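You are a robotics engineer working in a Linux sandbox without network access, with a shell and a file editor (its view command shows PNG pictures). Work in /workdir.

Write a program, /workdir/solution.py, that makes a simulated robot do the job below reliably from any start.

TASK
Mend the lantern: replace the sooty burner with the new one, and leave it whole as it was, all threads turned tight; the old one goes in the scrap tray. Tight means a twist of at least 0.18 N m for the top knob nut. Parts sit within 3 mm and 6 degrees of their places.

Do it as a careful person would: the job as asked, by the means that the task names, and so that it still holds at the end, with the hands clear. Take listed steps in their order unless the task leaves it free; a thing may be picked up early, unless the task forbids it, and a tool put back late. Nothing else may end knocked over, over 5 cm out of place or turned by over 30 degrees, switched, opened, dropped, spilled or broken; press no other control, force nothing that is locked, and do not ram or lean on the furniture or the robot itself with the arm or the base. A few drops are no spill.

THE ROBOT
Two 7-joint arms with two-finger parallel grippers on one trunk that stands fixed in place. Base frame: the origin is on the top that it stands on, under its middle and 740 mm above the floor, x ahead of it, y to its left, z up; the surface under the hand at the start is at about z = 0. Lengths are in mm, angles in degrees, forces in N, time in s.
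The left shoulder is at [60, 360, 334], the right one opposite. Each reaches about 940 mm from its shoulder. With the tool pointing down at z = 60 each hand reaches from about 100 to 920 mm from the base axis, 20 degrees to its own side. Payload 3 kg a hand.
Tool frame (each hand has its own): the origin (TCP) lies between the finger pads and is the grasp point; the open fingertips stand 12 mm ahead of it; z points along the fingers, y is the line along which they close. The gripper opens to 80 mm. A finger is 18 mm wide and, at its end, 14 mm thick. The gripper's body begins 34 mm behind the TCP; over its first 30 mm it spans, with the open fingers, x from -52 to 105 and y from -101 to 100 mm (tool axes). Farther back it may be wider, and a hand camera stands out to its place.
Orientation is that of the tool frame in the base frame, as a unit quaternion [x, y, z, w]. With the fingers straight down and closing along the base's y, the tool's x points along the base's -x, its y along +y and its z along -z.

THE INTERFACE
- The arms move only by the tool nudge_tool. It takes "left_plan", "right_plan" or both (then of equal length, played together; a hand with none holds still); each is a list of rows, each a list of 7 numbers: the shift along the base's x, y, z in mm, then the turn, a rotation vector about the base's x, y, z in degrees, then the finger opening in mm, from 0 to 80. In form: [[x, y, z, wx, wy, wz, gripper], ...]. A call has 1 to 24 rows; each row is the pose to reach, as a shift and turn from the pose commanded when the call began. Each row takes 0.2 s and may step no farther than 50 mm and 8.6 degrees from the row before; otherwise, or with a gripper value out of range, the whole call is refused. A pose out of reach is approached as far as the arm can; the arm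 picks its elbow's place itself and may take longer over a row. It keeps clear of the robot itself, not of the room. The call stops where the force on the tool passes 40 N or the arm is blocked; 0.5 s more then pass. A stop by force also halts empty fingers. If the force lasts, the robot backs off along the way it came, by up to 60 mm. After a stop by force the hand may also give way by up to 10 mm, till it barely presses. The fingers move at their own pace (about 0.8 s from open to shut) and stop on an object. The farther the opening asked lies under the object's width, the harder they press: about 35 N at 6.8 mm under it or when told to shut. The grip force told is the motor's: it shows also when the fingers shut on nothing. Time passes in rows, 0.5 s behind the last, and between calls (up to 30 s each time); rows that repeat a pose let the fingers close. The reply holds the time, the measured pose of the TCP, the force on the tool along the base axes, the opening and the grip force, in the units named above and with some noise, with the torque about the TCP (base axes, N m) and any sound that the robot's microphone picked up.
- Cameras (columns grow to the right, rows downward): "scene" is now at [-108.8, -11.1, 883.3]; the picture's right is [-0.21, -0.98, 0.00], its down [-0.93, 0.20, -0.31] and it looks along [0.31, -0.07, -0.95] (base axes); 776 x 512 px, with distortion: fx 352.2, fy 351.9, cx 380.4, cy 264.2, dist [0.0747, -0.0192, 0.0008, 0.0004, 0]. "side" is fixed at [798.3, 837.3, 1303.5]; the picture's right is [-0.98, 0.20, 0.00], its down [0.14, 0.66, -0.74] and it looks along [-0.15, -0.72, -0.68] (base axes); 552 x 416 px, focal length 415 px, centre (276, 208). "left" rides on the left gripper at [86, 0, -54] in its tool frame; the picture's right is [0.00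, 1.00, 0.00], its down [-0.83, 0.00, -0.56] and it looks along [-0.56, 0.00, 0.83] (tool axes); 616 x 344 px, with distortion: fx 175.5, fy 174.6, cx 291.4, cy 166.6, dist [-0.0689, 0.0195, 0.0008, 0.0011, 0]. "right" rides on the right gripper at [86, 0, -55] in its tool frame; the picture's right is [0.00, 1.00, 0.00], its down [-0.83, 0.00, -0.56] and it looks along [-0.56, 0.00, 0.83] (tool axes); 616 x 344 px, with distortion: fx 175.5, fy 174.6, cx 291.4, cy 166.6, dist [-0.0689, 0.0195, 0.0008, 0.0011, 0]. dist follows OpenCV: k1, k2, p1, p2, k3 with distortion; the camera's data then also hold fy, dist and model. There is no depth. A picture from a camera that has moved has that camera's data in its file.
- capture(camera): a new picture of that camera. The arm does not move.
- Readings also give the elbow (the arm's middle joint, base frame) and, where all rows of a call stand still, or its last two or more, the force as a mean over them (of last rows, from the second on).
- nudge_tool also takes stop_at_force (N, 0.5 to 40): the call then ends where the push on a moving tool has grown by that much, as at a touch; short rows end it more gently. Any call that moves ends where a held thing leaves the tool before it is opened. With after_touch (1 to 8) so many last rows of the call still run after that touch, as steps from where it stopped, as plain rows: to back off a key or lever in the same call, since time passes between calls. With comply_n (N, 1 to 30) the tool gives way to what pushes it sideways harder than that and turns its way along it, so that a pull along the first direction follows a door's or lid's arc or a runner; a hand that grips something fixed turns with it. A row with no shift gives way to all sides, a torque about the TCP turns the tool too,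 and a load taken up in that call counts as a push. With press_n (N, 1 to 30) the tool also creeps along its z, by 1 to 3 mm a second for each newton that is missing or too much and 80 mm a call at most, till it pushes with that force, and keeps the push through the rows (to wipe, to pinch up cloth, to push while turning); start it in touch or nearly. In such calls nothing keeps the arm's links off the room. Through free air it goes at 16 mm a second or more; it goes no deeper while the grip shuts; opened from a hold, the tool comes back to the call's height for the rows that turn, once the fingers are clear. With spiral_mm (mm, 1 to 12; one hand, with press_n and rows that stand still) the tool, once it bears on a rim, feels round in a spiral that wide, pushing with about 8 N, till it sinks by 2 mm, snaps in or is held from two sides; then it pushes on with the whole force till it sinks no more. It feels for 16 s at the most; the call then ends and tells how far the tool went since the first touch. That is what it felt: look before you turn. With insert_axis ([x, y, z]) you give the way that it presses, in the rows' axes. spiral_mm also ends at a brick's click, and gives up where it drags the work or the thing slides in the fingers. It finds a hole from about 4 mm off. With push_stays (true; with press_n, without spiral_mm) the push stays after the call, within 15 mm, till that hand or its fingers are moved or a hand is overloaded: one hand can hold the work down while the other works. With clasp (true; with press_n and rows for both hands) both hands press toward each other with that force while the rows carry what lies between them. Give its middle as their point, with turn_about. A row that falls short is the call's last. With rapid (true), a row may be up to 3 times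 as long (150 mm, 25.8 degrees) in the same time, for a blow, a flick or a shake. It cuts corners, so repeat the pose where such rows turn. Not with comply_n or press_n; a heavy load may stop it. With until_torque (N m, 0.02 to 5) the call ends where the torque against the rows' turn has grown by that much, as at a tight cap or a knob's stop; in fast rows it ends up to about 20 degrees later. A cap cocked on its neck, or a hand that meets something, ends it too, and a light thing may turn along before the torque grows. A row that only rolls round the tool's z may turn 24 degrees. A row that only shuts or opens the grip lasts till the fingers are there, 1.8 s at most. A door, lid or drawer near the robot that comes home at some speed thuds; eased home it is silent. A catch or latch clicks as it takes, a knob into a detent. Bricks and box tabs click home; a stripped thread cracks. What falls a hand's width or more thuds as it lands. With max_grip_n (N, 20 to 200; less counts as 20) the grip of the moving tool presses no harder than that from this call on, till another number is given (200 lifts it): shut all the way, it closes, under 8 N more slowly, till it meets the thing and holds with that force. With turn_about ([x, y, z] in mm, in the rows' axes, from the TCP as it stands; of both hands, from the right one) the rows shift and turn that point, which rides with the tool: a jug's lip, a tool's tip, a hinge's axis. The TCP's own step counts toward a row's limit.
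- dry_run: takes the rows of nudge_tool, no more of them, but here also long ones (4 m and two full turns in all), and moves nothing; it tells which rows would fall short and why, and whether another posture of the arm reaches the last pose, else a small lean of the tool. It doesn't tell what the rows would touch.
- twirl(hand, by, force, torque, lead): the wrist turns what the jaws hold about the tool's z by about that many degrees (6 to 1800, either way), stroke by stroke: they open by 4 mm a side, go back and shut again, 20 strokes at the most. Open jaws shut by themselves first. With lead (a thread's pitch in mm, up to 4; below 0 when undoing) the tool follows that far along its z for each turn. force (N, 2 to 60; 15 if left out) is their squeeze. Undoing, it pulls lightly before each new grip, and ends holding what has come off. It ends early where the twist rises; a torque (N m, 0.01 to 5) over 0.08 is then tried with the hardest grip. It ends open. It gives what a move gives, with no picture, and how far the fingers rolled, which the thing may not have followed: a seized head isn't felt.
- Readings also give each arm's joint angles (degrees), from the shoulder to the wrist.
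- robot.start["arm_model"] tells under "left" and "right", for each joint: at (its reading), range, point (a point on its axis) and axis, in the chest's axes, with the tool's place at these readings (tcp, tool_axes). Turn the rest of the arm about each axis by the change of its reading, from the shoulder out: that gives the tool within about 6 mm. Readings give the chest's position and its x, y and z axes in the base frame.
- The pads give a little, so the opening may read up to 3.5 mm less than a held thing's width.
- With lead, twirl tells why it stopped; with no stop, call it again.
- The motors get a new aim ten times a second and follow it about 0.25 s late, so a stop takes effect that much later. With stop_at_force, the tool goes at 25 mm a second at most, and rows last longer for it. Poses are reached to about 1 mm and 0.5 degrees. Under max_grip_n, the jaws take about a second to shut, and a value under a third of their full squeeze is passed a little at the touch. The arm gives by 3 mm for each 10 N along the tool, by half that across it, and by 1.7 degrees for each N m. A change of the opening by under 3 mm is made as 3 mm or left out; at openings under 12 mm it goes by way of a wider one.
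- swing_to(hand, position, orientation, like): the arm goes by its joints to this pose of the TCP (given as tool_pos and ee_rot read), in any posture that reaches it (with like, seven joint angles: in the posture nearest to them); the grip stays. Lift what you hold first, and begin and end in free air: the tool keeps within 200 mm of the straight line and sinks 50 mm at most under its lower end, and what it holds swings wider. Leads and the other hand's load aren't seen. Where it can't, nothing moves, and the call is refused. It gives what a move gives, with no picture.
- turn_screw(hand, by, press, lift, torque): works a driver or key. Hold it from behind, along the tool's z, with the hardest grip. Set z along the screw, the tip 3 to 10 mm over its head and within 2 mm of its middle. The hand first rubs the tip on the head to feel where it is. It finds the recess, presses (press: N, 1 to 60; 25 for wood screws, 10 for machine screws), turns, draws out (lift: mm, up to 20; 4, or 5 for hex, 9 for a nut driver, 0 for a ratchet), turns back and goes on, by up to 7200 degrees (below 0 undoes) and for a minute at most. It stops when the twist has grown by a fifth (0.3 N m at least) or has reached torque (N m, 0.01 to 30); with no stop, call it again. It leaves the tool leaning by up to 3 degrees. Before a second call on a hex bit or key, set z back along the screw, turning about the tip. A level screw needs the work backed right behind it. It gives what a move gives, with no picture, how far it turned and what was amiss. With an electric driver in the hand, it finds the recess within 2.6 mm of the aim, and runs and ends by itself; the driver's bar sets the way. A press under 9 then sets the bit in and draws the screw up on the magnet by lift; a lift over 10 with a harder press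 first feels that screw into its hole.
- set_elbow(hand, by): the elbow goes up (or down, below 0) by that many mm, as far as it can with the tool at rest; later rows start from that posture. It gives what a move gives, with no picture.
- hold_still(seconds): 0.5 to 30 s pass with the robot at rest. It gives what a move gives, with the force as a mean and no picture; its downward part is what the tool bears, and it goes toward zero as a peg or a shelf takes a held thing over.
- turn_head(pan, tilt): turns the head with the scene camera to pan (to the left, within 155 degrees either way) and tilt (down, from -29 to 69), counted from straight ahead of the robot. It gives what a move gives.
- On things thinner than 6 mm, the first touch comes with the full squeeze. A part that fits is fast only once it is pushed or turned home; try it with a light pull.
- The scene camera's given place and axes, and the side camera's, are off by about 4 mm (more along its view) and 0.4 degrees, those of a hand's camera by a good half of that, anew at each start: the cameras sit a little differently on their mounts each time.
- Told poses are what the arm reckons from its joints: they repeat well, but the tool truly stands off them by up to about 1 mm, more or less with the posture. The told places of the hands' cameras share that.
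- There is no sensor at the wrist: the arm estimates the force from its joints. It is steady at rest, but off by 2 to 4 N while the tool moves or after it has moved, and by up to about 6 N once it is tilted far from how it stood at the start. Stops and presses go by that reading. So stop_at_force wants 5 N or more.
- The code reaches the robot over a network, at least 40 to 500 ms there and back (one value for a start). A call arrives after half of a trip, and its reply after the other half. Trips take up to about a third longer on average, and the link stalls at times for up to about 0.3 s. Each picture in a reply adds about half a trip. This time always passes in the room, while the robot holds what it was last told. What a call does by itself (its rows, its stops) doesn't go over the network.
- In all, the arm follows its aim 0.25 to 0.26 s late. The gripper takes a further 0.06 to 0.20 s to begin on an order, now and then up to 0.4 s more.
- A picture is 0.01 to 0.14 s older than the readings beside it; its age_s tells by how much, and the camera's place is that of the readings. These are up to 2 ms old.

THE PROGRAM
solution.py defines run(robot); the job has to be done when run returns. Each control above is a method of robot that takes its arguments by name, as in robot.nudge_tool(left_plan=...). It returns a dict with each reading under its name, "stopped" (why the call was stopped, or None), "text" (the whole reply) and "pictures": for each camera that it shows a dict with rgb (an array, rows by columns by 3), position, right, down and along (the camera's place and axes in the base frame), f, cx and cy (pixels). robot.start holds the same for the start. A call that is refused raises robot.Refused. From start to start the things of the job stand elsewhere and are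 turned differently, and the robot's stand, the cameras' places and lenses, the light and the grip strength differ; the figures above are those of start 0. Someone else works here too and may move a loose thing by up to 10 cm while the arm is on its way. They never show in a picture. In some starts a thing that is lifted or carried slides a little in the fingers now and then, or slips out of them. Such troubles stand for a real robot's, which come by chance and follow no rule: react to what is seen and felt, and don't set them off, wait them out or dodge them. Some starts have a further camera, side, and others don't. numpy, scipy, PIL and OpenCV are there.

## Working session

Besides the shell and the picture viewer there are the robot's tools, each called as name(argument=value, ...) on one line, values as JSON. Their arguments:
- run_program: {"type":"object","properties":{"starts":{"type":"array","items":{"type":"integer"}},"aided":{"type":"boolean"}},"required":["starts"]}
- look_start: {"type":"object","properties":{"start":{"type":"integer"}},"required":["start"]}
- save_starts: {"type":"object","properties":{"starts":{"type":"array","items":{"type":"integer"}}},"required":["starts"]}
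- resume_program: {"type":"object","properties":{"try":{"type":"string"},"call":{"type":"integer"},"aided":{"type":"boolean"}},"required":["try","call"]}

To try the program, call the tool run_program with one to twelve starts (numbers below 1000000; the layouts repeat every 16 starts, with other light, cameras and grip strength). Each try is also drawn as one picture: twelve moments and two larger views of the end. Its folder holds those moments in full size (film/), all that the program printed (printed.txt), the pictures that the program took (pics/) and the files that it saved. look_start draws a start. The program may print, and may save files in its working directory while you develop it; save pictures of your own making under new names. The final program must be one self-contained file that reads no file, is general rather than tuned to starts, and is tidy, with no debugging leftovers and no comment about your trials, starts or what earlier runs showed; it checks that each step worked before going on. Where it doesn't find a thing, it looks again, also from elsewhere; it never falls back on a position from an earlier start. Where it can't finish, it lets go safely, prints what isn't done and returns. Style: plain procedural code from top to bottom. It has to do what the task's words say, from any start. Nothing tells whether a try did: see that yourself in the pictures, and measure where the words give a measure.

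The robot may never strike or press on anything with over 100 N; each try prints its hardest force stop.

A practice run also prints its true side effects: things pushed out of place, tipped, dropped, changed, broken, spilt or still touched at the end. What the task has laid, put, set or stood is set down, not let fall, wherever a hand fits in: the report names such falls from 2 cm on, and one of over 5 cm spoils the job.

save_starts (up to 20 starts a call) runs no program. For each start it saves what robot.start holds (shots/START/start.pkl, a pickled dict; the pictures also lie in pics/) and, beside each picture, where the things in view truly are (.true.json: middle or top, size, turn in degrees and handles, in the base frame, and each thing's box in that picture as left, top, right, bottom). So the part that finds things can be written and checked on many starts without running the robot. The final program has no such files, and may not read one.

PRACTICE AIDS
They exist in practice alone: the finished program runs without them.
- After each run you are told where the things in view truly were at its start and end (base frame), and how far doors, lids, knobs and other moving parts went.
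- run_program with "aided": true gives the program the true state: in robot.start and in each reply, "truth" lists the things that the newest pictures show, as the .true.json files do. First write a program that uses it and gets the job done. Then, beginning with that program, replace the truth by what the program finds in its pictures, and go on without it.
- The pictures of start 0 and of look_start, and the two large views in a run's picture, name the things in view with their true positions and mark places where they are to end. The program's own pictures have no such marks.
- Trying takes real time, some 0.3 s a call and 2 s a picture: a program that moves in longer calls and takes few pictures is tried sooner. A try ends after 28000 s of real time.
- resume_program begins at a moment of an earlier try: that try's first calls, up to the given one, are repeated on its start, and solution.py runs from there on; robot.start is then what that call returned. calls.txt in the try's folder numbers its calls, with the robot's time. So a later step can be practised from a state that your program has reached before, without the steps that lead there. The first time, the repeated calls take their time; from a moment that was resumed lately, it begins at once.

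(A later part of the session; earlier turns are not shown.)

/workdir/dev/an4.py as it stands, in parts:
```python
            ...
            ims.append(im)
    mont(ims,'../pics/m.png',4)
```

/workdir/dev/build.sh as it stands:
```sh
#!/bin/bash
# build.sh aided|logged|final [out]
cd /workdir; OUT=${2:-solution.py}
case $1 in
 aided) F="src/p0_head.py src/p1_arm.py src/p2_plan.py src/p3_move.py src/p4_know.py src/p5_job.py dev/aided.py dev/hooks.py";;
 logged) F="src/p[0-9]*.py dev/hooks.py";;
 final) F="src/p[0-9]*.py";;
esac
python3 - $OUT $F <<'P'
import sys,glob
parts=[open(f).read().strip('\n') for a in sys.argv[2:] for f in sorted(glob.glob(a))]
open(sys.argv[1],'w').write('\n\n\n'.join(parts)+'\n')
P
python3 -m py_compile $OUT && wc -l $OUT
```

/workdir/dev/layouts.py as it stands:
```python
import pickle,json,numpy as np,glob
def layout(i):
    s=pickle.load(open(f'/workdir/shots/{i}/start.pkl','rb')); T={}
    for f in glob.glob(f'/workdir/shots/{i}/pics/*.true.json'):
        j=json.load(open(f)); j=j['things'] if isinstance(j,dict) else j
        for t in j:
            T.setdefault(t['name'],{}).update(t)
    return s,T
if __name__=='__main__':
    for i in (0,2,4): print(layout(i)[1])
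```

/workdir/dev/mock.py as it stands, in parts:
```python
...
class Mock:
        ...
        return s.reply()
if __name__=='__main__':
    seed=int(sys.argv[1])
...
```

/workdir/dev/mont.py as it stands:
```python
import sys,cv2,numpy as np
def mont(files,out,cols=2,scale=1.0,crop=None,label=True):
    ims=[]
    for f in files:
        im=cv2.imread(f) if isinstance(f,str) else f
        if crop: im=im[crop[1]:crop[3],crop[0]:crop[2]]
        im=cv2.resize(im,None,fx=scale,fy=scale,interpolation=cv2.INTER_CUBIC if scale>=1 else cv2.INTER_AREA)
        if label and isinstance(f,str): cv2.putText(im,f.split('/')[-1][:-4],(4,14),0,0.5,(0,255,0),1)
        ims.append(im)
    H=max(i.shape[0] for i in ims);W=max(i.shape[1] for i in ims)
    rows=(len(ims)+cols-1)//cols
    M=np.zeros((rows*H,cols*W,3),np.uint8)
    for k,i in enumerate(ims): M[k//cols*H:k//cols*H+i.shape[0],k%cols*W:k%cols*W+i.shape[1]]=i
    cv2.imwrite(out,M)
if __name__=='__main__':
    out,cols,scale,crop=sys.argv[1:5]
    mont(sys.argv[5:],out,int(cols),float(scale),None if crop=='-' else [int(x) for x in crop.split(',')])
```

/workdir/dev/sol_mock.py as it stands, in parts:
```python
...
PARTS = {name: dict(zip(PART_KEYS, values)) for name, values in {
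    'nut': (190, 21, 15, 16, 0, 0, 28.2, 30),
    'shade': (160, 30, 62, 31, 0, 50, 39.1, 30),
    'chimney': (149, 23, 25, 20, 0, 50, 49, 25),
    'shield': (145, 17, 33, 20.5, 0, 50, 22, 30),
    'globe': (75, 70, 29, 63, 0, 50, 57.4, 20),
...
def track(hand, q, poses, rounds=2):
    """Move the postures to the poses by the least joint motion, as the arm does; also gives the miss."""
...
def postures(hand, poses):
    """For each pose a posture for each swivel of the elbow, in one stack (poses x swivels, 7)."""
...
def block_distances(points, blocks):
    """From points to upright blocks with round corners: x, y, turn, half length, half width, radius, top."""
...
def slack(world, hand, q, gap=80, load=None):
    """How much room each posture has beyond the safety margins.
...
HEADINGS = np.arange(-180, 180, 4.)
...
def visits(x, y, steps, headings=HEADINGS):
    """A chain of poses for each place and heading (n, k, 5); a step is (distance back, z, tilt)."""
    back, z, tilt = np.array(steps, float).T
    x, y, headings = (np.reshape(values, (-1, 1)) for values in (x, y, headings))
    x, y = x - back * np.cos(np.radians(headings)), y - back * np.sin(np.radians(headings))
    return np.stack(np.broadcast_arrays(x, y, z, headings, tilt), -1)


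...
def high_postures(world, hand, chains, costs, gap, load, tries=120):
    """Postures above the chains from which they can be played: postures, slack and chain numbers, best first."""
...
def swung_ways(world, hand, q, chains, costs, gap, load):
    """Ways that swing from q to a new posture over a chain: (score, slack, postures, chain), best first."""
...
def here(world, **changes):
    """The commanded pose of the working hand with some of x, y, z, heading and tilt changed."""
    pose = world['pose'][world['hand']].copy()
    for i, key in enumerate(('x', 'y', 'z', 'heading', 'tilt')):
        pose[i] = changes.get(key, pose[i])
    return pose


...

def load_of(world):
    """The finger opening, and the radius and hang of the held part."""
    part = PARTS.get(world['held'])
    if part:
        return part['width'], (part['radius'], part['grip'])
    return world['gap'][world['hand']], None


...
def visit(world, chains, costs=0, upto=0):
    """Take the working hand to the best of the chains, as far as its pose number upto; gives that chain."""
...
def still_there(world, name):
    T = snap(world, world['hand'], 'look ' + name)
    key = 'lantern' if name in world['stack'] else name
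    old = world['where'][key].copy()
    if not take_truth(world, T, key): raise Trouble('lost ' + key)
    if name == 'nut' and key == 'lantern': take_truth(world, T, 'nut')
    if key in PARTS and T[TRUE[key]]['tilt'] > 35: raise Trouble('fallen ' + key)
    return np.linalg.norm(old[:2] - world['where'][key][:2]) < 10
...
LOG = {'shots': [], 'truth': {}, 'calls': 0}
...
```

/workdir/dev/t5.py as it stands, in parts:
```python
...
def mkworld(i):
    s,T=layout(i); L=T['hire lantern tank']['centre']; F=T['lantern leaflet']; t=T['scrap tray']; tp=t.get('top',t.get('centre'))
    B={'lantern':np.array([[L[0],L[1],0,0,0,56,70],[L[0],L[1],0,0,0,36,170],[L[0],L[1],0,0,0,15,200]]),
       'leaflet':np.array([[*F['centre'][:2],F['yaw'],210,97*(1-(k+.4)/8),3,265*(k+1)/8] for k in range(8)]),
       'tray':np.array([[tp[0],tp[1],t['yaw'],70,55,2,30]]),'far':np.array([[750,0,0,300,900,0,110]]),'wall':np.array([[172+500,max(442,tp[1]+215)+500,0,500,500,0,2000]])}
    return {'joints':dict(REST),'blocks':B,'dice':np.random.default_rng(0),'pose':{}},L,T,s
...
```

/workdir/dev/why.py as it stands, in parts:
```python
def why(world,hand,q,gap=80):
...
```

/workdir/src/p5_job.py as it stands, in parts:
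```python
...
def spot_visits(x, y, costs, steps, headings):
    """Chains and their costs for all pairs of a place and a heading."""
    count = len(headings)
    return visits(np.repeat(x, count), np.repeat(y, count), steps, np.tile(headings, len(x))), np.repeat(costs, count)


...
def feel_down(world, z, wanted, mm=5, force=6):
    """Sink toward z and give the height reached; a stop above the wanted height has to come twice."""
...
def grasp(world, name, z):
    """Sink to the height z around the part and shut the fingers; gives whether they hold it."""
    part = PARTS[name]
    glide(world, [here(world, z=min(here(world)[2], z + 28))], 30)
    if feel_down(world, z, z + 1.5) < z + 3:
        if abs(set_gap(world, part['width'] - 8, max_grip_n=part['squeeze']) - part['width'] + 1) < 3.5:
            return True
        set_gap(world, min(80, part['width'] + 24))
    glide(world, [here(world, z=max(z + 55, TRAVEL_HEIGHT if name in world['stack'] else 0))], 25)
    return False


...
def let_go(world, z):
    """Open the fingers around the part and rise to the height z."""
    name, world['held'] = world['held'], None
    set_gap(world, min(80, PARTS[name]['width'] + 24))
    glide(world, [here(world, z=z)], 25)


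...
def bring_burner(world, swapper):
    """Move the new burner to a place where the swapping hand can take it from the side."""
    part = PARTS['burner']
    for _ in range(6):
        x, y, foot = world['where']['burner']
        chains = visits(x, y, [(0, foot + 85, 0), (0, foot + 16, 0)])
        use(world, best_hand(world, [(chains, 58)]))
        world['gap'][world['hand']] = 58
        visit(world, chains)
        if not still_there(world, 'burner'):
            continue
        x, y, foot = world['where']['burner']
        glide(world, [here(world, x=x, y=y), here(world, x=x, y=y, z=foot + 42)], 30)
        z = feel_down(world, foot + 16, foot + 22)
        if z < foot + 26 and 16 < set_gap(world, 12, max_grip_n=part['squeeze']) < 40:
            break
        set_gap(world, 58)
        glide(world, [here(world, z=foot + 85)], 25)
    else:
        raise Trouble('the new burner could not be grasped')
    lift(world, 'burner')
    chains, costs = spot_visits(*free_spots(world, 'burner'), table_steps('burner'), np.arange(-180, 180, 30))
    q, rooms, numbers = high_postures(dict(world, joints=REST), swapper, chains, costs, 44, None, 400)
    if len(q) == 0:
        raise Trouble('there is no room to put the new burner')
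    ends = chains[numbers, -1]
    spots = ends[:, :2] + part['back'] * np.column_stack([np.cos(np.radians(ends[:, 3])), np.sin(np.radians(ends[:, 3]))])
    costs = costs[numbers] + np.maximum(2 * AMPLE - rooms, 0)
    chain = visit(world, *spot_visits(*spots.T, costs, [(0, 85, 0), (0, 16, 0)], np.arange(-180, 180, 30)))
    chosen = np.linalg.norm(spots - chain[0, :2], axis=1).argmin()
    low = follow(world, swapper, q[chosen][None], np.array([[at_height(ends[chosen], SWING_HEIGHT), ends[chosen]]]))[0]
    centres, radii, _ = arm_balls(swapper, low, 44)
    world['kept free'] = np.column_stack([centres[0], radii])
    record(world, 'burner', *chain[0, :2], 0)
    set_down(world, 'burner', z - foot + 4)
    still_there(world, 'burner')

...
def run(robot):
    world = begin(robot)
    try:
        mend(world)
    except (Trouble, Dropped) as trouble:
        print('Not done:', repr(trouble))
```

```bash
cd /workdir && python3 - <<'E'
s=open('src/p5_job.py').read()
s=s.replace("chains = visits(x, y, [(0, foot + 85, 0), (0, foot + 16, 0)])","chains = np.vstack([visits(x, y, [(0, foot + 80, tilt), (0, foot + 18, tilt)], HEADINGS[::2]) for tilt in (12, 26, 40)])")
s=s.replace("z = feel_down(world, foot + 16, foot + 22)","z = feel_down(world, foot + 18, foot + 22)")
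s=s.replace("""    chain = visit(world, *spot_visits(*spots.T, costs, [(0, 85, 0), (0, 16, 0)], np.arange(-180, 180, 30)))""","""    tilt = here(world)[4]
    chain = visit(world, *spot_visits(*spots.T, costs, [(0, 80, tilt), (0, 18, tilt)], np.arange(-180, 180, 30)))""")
open('src/p5_job.py','w').write(s)
E
dev/build.sh aided dev/sol_mock.py; cd dev; export OMP_NUM_THREADS=1 OPENBLAS_NUM_THREADS=1; timeout 500 python3 mock.py 0 1 0; head -70 /tmp/mock1.txt | tail -56| cut -c1-170
```

```text
1019 dev/sol_mock.py
1 t 305 calls 182 swings 16 rests 3 worst (-7, 'q4:-7', 15) cpu 18 ["Not done: Trouble('the arm found no clear way')"] > take burner
0 t 555 calls 348 swings 21 rests 3 worst (-6, 'chimney8:-6', 242) cpu 30 ["Not done: Trouble('the arm found no clear way')"] > take nut
  #13 t31 swing r n0 [ 195. -345.  330.] h180 t40 g80.0 F[0 0 0] Tz0.00 q[  0 -50   3 160   3 110   1]  
  #15 t33 nudge r n7 [ 195. -345.   89.] h180 t40 g58.0 F[0 0 0] Tz0.00 q[  0  -9   4 176   4  53   0]  
  #16 t34 captu r n0 [ 195. -345.   89.] h180 t40 g58.0 F[0 0 0] Tz0.00 q[  0  -9   4 176   4  53   0]  
  #17 t35 nudge r n2 [ 195. -345.   51.] h180 t40 g58.0 F[0 0 0] Tz0.00 q[  0   3   4 174   3  43   1]  
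  #18 t37 nudge r n5 [ 195. -345.   27.] h180 t40 g58.0 F[0 0 0] Tz0.00 q[  0  10   4 172   3  37   1] {'stop_at_force': 6} 
  #19 t38 nudge r n1 [ 195. -345.   27.] h180 t40 g20.1 F[0 0 0] Tz0.00 q[  0  10   4 172   3  37   1]  
  #20 t39 nudge r n3 [ 195. -345.   67.] h180 t40 g20.1 F[0 0 0] Tz0.00 q[  0  -2   5 175   4  47   0]  
  #21 t42 nudge r n8 [ 265. -345.  330.] h180 t40 g20.1 F[0 0 0] Tz0.00 q[ -1 -34   3 151   2 104   1]  
  #22 t45 swing r n0 [240. -60. 330.] h-90 t40 g20.1 F[0 0 0] Tz0.00 q[ 28 -13  38 130  -9  96 -26]  
  #24 t48 nudge r n7 [240. -60.  80.] h-90 t40 g20.1 F[0 0 0] Tz0.00 q[ 29  21  36 138 -29  67  -1]  
  #25 t49 nudge r n2 [240. -60.  36.] h-90 t40 g20.1 F[0 0 0] Tz0.00 q[ 31  29  33 136 -35  64   3]  
  #26 t51 nudge r n8 [240. -60.  18.] h-90 t40 g20.1 F[0 0 0] Tz0.00 q[ 32  32  31 135 -37  62   5] {'stop_at_force': 6} 
  #27 t52 nudge r n1 [240. -60.  18.] h-90 t40 g44.1 F[0 0 0] Tz0.00 q[ 32  32  31 135 -37  62   5]  
  #28 t54 nudge r n3 [240. -60.  77.] h-90 t40 g44.1 F[0 0 0] Tz0.00 q[ 28  22  36 138 -30  67   0]  
  #29 t54 captu r n0 [240. -60.  77.] h-90 t40 g44.1 F[0 0 0] Tz0.00 q[ 28  22  36 138 -30  67   0]  
> rest right
  #30 t56 nudge r n7 [240. -60. 330.] h-90 t40 g44.1 F[0 0 0] Tz0.00 q[ 24 -14  41 130  -9  96 -27]  
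  #31 t60 swing r n0 [601.8 -53.8 582.2] h-128 t-18 g44.1 F[0 0 0] Tz0.00 q[-44  -1  74  89  -4  69 -23]  
  #32 t63 swing r n0 [ 520.2 -547.6 1072.1] h174 t-94 g44.1 F[0 0 0] Tz0.00 q[-112   12  107   48    0   42  -20]  
> unscrew 87
  #33 t67 swing l n0 [554.  -69.7 714.8] h84 t-29 g80.0 F[0 0 0] Tz0.00 q[-43  17  98  80 -20  56 -54]  
  #34 t70 swing l n0 [ 164. -171.  330.] h-15 t0 g80.0 F[0 0 0] Tz0.00 q[ -6  38  97 117 -40  73 -88]  
  #36 t72 nudge l n2 [ 164. -171.  245.] h-15 t0 g50.0 F[0 0 0] Tz0.00 q[  0  39  86 123 -45  63 -85]  
  #37 t72 captu l n0 [ 164. -171.  245.] h-15 t0 g50.0 F[0 0 0] Tz0.00 q[  0  39  86 123 -45  63 -85]  
  #38 t73 nudge l n1 [ 164. -171.  245.] h-15 t0 g50.0 F[0 0 0] Tz0.00 q[  0  39  86 123 -45  63 -85]  
  #39 t74 nudge l n1 [ 164. -171.  234.] h-15 t0 g50.0 F[0 0 0] Tz0.00 q[  1  40  85 123 -46  62 -85]  
  #40 t76 nudge l n6 [ 164. -171.  206.] h-15 t0 g50.0 F[0 0 0] Tz0.00 q[  4  41  81 124 -49  59 -83] {'stop_at_force': 6} 
  #41 t77 nudge l n1 [ 164. -171.  206.] h-15 t0 g28.2 F[0 0 0] Tz0.00 q[  4  41  81 124 -49  59 -83]  
  #42 t80 nudge l n8 [ 164.  -171.   206.1] h35 t-0 g28.2 F[0 0 0] Tz0.00 q[  7  31  76 126 -39  53 -39] {'press_n': 20} 
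  #43 t81 nudge l n4 [ 164.  -171.   206.1] h-15 t0 g38.0 F[0 0 0] Tz0.00 q[  3  41  81 124 -49  59 -83]  
  #44 t84 nudge l n9 [ 164.  -171.   206.6] h159 t0 g28.2 F[0 0 0] Tz0.00 q[ 24  15  56 127 -17  45  70]  
  #45 t87 nudge l n9 [ 164.  -171.   206.6] h-15 t-0 g38.0 F[0 0 0] Tz0.00 q[  4  40  81 124 -48  59 -84]  
  #46 t89 nudge l n9 [ 164.  -171.   207.1] h159 t0 g28.2 F[0 0 0] Tz0.00 q[ 25  15  55 127 -17  45  70]  
  #47 t92 nudge l n9 [ 164.  -171.   207.1] h-15 t-0 g38.0 F[0 0 0] Tz0.00 q[  4  39  80 125 -47  58 -84]  
  #48 t94 nudge l n9 [ 164.  -171.   207.6] h159 t0 g28.2 F[0 0 0] Tz0.00 q[ 26  14  54 127 -16  45  69]  
  #49 t97 nudge l n9 [ 164.  -171.   207.6] h-15 t0 g38.0 F[0 0 0] Tz0.00 q[  4  38  80 125 -46  57 -85]  
  #50 t100 nudge l n9 [ 164.  -171.   208.1] h159 t-0 g28.2 F[0 0 0] Tz0.00 q[ 26  14  53 127 -16  45  69]  
  #51 t102 nudge l n9 [ 164.  -171.   208.1] h-15 t0 g38.0 F[0 0 0] Tz0.00 q[  4  37  79 125 -45  57 -86]  
  #52 t105 nudge l n9 [ 164.  -171.   208.6] h159 t0 g28.2 F[0 0 0] Tz0.00 q[ 27  13  52 127 -15  45  69]  
  #53 t107 nudge l n9 [ 164.  -171.   208.6] h-15 t-0 g38.0 F[0 0 0] Tz0.00 q[  5  35  78 125 -43  56 -87]  
  #54 t110 nudge l n9 [ 164. -171.  209.] h159 t0 g28.2 F[0 0 0] Tz0.00 q[ 29  13  51 127 -14  45  68]  
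  #55 t113 nudge l n9 [ 164. -171.  209.] h-15 t0 g38.0 F[0 0 0] Tz0.00 q[  5  33  77 125 -41  54 -88]  
  #56 t115 nudge l n9 [ 164.  -171.   209.5] h159 t-0 g28.2 F[0 0 0] Tz0.00 q[ 30  13  49 127 -14  45  67]  
  #57 t118 nudge l n9 [ 164.  -171.   209.5] h-15 t0 g38.0 F[0 0 0] Tz0.00 q[  6  31  76 125 -39  53 -90]  
  #58 t120 nudge l n9 [ 164. -171.  210.] h159 t0 g28.2 F[0 0 0] Tz0.00 q[ 32  12  48 127 -13  45  67]  
      TRUTH top knob nut [ 164.  -171.   200.5] -> [ 164.  -171.   204.5] tilt 0 yaw 0
  #59 t123 nudge l n9 [ 164. -171.  210.] h-15 t-0 g38.0 F[0 0 0] Tz0.00 q[  7  28  74 126 -36  52 -91]  
  #60 t126 nudge l n9 [ 164.  -171.   210.5] h159 t0 g28.2 F[0 0 0] Tz0.00 q[ 33  12  46 127 -12  45  66]  
  #61 t128 nudge l n9 [ 164.  -171.   210.5] h-15 t0 g38.0 F[0 0 0] Tz0.00 q[  9  26  73 126 -33  51 -93]  
  #62 t131 nudge l n9 [ 164. -171.  211.] h159 t0 g28.2 F[0 0 0] Tz0.00 q[ 35  11  45 127 -11  45  66]  
  #63 t133 nudge l n9 [ 164. -171.  211.] h-15 t0 g38.0 F[0 0 0] Tz0.00 q[ 11  23  70 126 -29  49 -96]  
  #64 t136 nudge l n9 [ 164.  -171.   211.5] h159 t0 g28.2 F[0 0 0] Tz0.00 q[ 37  11  43 127 -10  45  65]  
  #65 t139 nudge l n9 [ 164.  -171.   211.5] h-15 t0 g38.0 F[0 0 0] Tz0.00 q[ 13  21  68 127 -26  48 -98]  
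  #66 t141 nudge l n9 [ 164.  -171.   211.9] h159 t0 g28.2 F[0 0 0] Tz0.00 q[ 38  11  41 127 -10  45  65]  
  #67 t144 nudge l n9 [ 164.  -171.   211.9] h-15 t-0 g38.0 F[0 0 0] Tz0.00 q[  15   19   65  127  -23   48 -100]  
  #68 t146 nudge l n9 [ 164.  -171.   212.4] h148 t0 g28.2 F[0 0 0] Tz0.00 q[ 39  10  41 127 -10  45  54]  
```

```bash
cd /workdir && python3 - <<'E'
s=open('src/p3_move.py').read()
s=s.replace("return part['width'], (part['radius'], part['grip'])","return open_gap(part), (part['radius'], part['grip'])")
s=s.replace('''def load_of(world):
    """The finger opening, and''','''def open_gap(part):
    return min(80, part['width'] + 24)


def load_of(world):
    """The finger opening to allow for, and''')
open('src/p3_move.py','w').write(s)
s=open('src/p5_job.py').read()
s=s.replace("min(80, part['width'] + 24)","open_gap(part)").replace("min(80, PARTS[name]['width'] + 24)","open_gap(PARTS[name])")
s=s.replace("chains = np.vstack([visits(x, y, [(0, foot + 80, tilt), (0, foot + 18, tilt)], HEADINGS[::2]) for tilt in (12, 26, 40)])","""chains = np.vstack([visits(x, y, [(0, foot + 80, tilt), (0, foot + grip, tilt)], HEADINGS[::3])
                            for tilt, grip in ((12, 18), (28, 18), (44, 18), (57, 23))])""")
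s=s.replace("""        visit(world, chains)
        if not still_there(world, 'burner'):
            continue
        x, y, foot = world['where']['burner']
""","""        grip = visit(world, chains, chains[:, 0, 4] / 20)[1, 2] - foot
        if not still_there(world, 'burner'):
            continue
        x, y, foot = world['where']['burner']
""")
s=s.replace("feel_down(world, foot + 18, foot + 22)","feel_down(world, foot + grip, foot + grip + 4)").replace("if z < foot + 26 and","if z < foot + grip + 8 and").replace("[(0, 80, tilt), (0, 18, tilt)]","[(0, 80, tilt), (0, grip, tilt)]")
open('src/p5_job.py','w').write(s)
E
dev/build.sh aided dev/sol_mock.py; cd dev; cat > d1.py <<'E'
exec(open('mock.py').read().split("if __name__")[0])
m=Mock(int(sys.argv[1]),int(sys.argv[2])); _v=visit; last={}
def visit(world,chains,*a,**k):
    last['c']=chains; return _v(world,chains,*a,**k)
buf=io.StringIO()
with contextlib.redirect_stdout(buf): run(m)
print('\n'.join(l[:150] for l in buf.getvalue().split('\n')[-12:]))
w=LOG['world']; c=last['c']; h=w['hand']; print({k:v.round() for k,v in w['where'].items()},h,w['held'],len(c)); gap,load=load_of(w)
if len(c):
  P=c[::max(1,len(c)//90),-1]; Q=postures(h,P); s=np.minimum(slack(w,h,Q,gap,load),60-20*track(h,Q,np.repeat(P,11,0),1)[1])
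  for k in np.argsort(-s)[:4]: print(h,int(s[k]),P[k//11],Q[k].round(),why(w,h,Q[k],gap))
  r=high_postures(w,h,c,np.zeros(len(c)),gap,load); print(r[1].round(),r[0][:3].round()); print([int(x[1]) for x in swung_ways(w,h,w['joints'][h],c,np.zeros(len(c)),gap,load)[:8]])
E
export OMP_NUM_THREADS=1 OPENBLAS_NUM_THREADS=1; timeout 500 python3 d1.py 1 0 & timeout 500 python3 d1.py 0 0 > /tmp/b.txt; wait; cat /tmp/b.txt
```

```text
1024 dev/sol_mock.py
  #175 t297 nudge l n6 [229. 334. 130.] h176 t38 g20.1 F[0 0 0] Tz0.00 q[ 10 -16  -4 171   1  63   2]  
  #176 t298 captu l n0 [229. 334. 130.] h176 t38 g20.1 F[0 0 0] Tz0.00 q[ 10 -16  -4 171   1  63   2]  
  #177 t299 nudge l n1 [219.  334.7 130. ] h176 t38 g20.1 F[0 0 0] Tz0.00 q[ 10 -18  -4 173   1  63   3]  
  #178 t300 nudge l n4 [219.  334.7  51. ] h176 t38 g20.1 F[0 0 0] Tz0.00 q[ 11   4  -4 171   4  43   0]  
  #179 t303 nudge l n8 [219.  334.7  32.5] h176 t38 g20.1 F[0 0 0] Tz0.00 q[ 12   9  -3 170   5  39  -1] {'stop_at_force': 6} 
  #180 t304 nudge l n1 [219.  334.7  32.5] h176 t38 g44.1 F[0 0 0] Tz0.00 q[ 12   9  -3 170   5  39  -1]  
  #181 t305 nudge l n3 [219.  334.7  92. ] h176 t38 g44.1 F[0 0 0] Tz0.00 q[ 11  -8  -4 173   2  53   2]  
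> take burner
  #182 t308 nudge l n8 [289.  334.7 330. ] h176 t38 g44.1 F[0 0 0] Tz0.00 q[ 10 -31  -4 148   0 101   3]  
Not done: Trouble('the arm found no clear way')
cpu 20

{'lantern': array([ 164., -171.,    0.]), 'sooty burner': array([ 164., -171.,   75.]), 'mantle': array([ 320., -280.,    0.]), 'globe': array([140., -40.,   0.]), 'shield': array([ 320., -180.,    0.]), 'chimney': array([ 240., -280.,    0.]), 'shade': array([200.,  60.,   0.]), 'nut': array([ 360., -320.,    0.]), 'tray': array([229., 334.,   4.]), 'leaflet': array([440.,  58.,   0.]), 'burner': array([240., -60.,   0.]), 'stand': array([ 230., -383.,    0.])} left None 90
left -24 [242.2 -62.1  28.5 136.   61. ] [ 27.  61.  39.  94. -12.  95.  30.] lantern8:-24 table:32 q2:33
left -24 [242.2 -62.1  28.5 136.   61. ] [103.  71. -54.  90.  50. 115. -17.] lantern8:-24 mast3z333r22:-22 q2:23
left -24 [242.2 -62.1  28.5 136.   61. ] [61. 51. -1. 94. 15. 95.  9.] lantern8:-24 table:32 q2:43
left -24 [242.2 -62.1  28.5 136.   61. ] [ 92.  61. -39.  92.  38. 106.  -9.] lantern8:-24 mast3z384r22:21 table:32
[] []
[]
  #11 t27 nudge r n1 [ 280. -400.  330.] h150 t25 g80.0 F[0 0 0] Tz0.00 q[-76 -68  47 152  31 110 -28]  
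  #12 t27 captu r n0 [ 280. -400.  330.] h150 t25 g80.0 F[0 0 0] Tz0.00 q[-76 -68  47 152  31 110 -28]  
> bring_burner left
  #14 t31 nudge r n11 [ 127. -545.   86.] h120 t57 g58.0 F[0 0 0] Tz0.00 q[-131   26   58  152  -25   77   17]  
  #15 t31 captu r n0 [ 127. -545.   86.] h120 t57 g58.0 F[0 0 0] Tz0.00 q[-131   26   58  152  -25   77   17]  
  #16 t32 nudge r n2 [ 127. -545.   48.] h120 t57 g58.0 F[0 0 0] Tz0.00 q[-125   34   50  150  -31   74   22]  
  #17 t34 nudge r n4 [ 127. -545.   29.] h120 t57 g58.0 F[0 0 0] Tz0.00 q[-123   38   46  149  -34   73   24] {'stop_at_force': 6} 
  #18 t35 nudge r n1 [ 127. -545.   29.] h120 t57 g20.1 F[0 0 0] Tz0.00 q[-123   38   46  149  -34   73   24]  
  #19 t36 nudge r n3 [ 127. -545.   69.] h120 t57 g20.1 F[0 0 0] Tz0.00 q[-128   30   54  151  -28   75   20]  
Not done: Trouble('the arm found no way up')
cpu 3

{'lantern': array([  92., -191.,    0.]), 'sooty burner': array([  92., -191.,   75.]), 'mantle': array([  92., -191.,   99.]), 'globe': array([  92., -191.,   75.]), 'shield': array([  92., -191.,  145.]), 'chimney': array([  92., -191.,  149.]), 'shade': array([  92., -191.,  160.]), 'nut': array([  92., -191.,  190.]), 'tray': array([184., 220.,   4.]), 'leaflet': array([ 328., -175.,    0.]), 'burner': array([ 127., -545.,    6.]), 'stand': array([ 171., -493.,    0.])} right burner 36
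right 3 [ 140.   20.   23. -120.   57.] [ 95.  44. -23. 113.  24.  86.  -5.] leaflet8:4 mast3z488r22:18 table:35
right 3 [ 140.   20.   23. -120.   57.] [ 31.  53.  42. 114. -18.  84.  29.] leaflet8:4 mast8z90r27:31 table:35
right 3 [ 140.   20.   23. -120.   57.] [ 50.  44.  23. 114.  -3.  81.  17.] leaflet8:4 mast8z90r27:31 table:35
right 3 [ 140.   20.   23. -120.   57.] [ 71.  41.   1. 114.  10.  82.   6.] leaflet8:4 mast8z90r27:31 table:35
[ 4.  4.  4.  4.  4.  4.  4.  4.  1.  1.  1.  1. -4. -4. -4. -4. -4. -4. -4. -4. -4. -4. -4. -5. -5.] [[ 70.   9.   1. 110.  11. 116.  12.]
 [ 43.  10.  30. 111.   9. 116.  15.]
 [100.  11. -30. 110.  13. 117.   7.]]
[]
```

```bash
cd /workdir/dev && cat > d2.py <<'E'
exec(open('t5.py').read().split('if __name__')[0]); exec(open('why.py').read())
FEET = np.array([[0, 0, 0, 35, 0, 55, 100], [20, 360, 0, 55, 35, 62, 140], [20, -360, 0, 55, 35, 62, 140]])
ims=[]
for i in range(16):
    w,L,T,s=mkworld(i); w['blocks']['shade']=np.array([[L[0],L[1],0,0,0,62,190]])
    X,Y=np.mgrid[440:39:-25,330:-441:-25]; x,y=X.ravel(),Y.ravel(); B=np.vstack(list(w['blocks'].values())+[FEET])
    free=block_distances(np.column_stack([x,y,0*x]),B).min(1)>39; im=np.zeros((len(x),3)); im[free]=60
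    for k,h in enumerate(SIDE):
        H=np.arange(-180,180,20.); c=visits(np.repeat(x[free],18),np.repeat(y[free],18),[(3,28.5,61)],np.tile(H,free.sum()))[:,0]
        SWIVELS=np.array([1,30,-30,60,-60.]); Q=postures(h,c); sl=np.minimum(slack(w,h,Q,44),60-20*track(h,Q,np.repeat(c,5,0),1)[1])
        n=(sl.reshape(-1,18,5).max(2)>8).sum(1); im[free,1+k]=np.where(n>0,120+np.minimum(n,4)*33,60)
    im=cv2.resize(im.reshape(*X.shape,3).astype(np.uint8),None,fx=11,fy=11,interpolation=0); cv2.putText(im,str(i),(2,14),0,.5,(255,255,255),1); ims.append(np.pad(im,((3,3),(3,3),(0,0)),constant_values=255))
from mont import mont
mont(ims,'../pics/m.png',4)
E
time python3 d2.py
```

```text
real	1m16.627s
user	0m57.624s
sys	0m17.840s
```

View /workdir/pics/m.png

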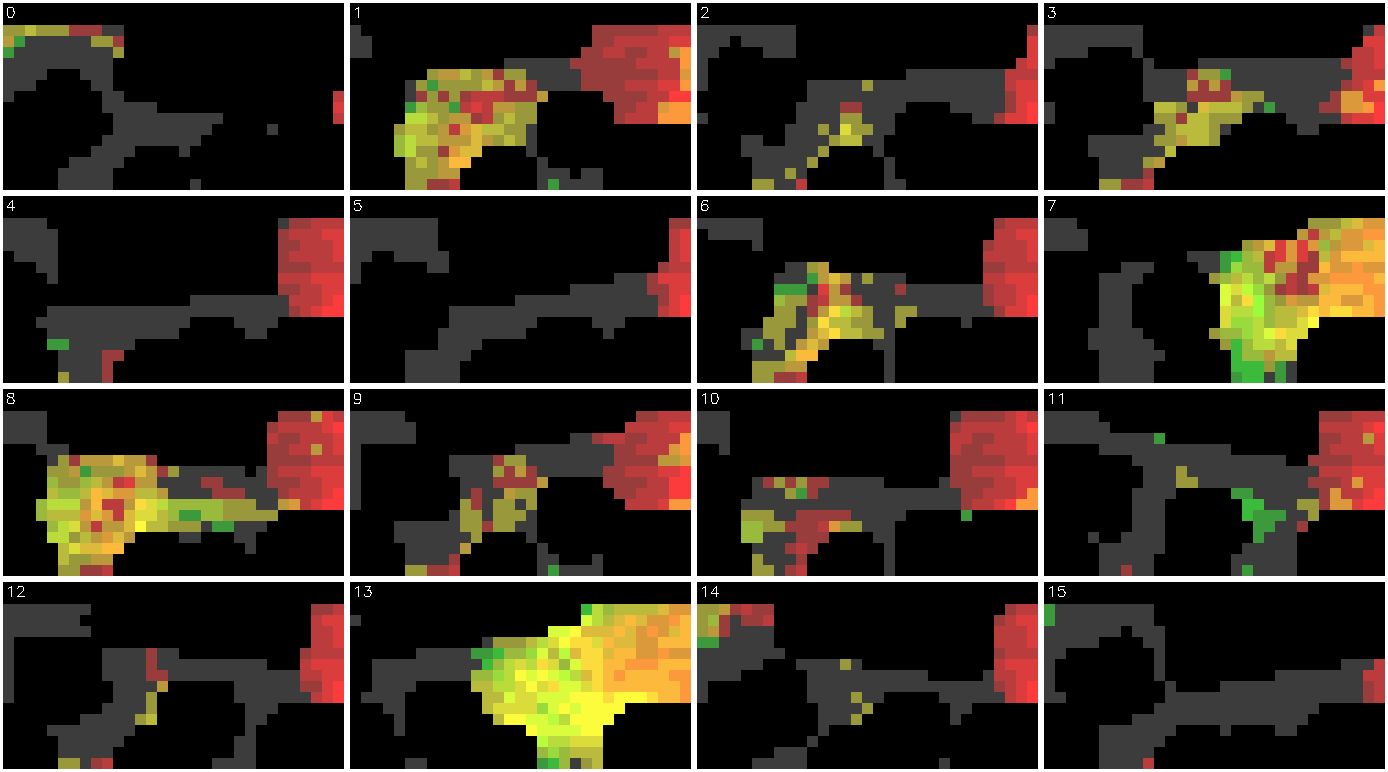

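```bash
cd /workdir; ls; ls src dev runs; wc -l src/*.py dev/*.py
```

```text
dev
pics
runs
shots
solution.py
src
start0
dev:
__pycache__
aided.py
an1.py
an2.py
an3.py
an4.py
body0.py
build.sh
d1.py
d2.py
drawarm.py
e1.py
e2.py
e3.py
e4.py
hooks.py
kin.py
last.sh
layouts.py
lib0.py
mock.py
mont.py
mot0.py
shots.pkl
sol_mock.py
t1.py
t2.py
t3.py
t4.py
t5.py
t6.py
t7.py
t8.py
vis0.py
why.py

runs:
002_start1
003_start1
004_start9
005_start1
006_start1
007_start1
008_start1
009_start1
010_start1
011_start1
012_start1
013_start1
014_start1
015_start1
016_start1
017_start1
018_start1
019_start1
020_start0
020_start1

src:
p0_head.py
p1_arm.py
p2_plan.py
p3_move.py
p4_know.py
p5_job.py
    34 src/p0_head.py
   183 src/p1_arm.py
    97 src/p2_plan.py
   196 src/p3_move.py
    33 src/p4_know.py
   385 src/p5_job.py
    38 dev/aided.py
    27 dev/an1.py
    22 dev/an2.py
    11 dev/an3.py
    21 dev/an4.py
    18 dev/body0.py
    12 dev/d1.py
    14 dev/d2.py
    16 dev/drawarm.py
    18 dev/e1.py
    18 dev/e2.py
     6 dev/e3.py
    25 dev/e4.py
    51 dev/hooks.py
    30 dev/kin.py
    10 dev/layouts.py
    43 dev/lib0.py
    78 dev/mock.py
    17 dev/mont.py
    45 dev/mot0.py
  1024 dev/sol_mock.py
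    11 dev/t1.py
    25 dev/t2.py
     9 dev/t3.py
    12 dev/t4.py
    23 dev/t5.py
    12 dev/t6.py
    10 dev/t7.py
    11 dev/t8.py
    30 dev/vis0.py
    12 dev/why.py
  2627 total
```

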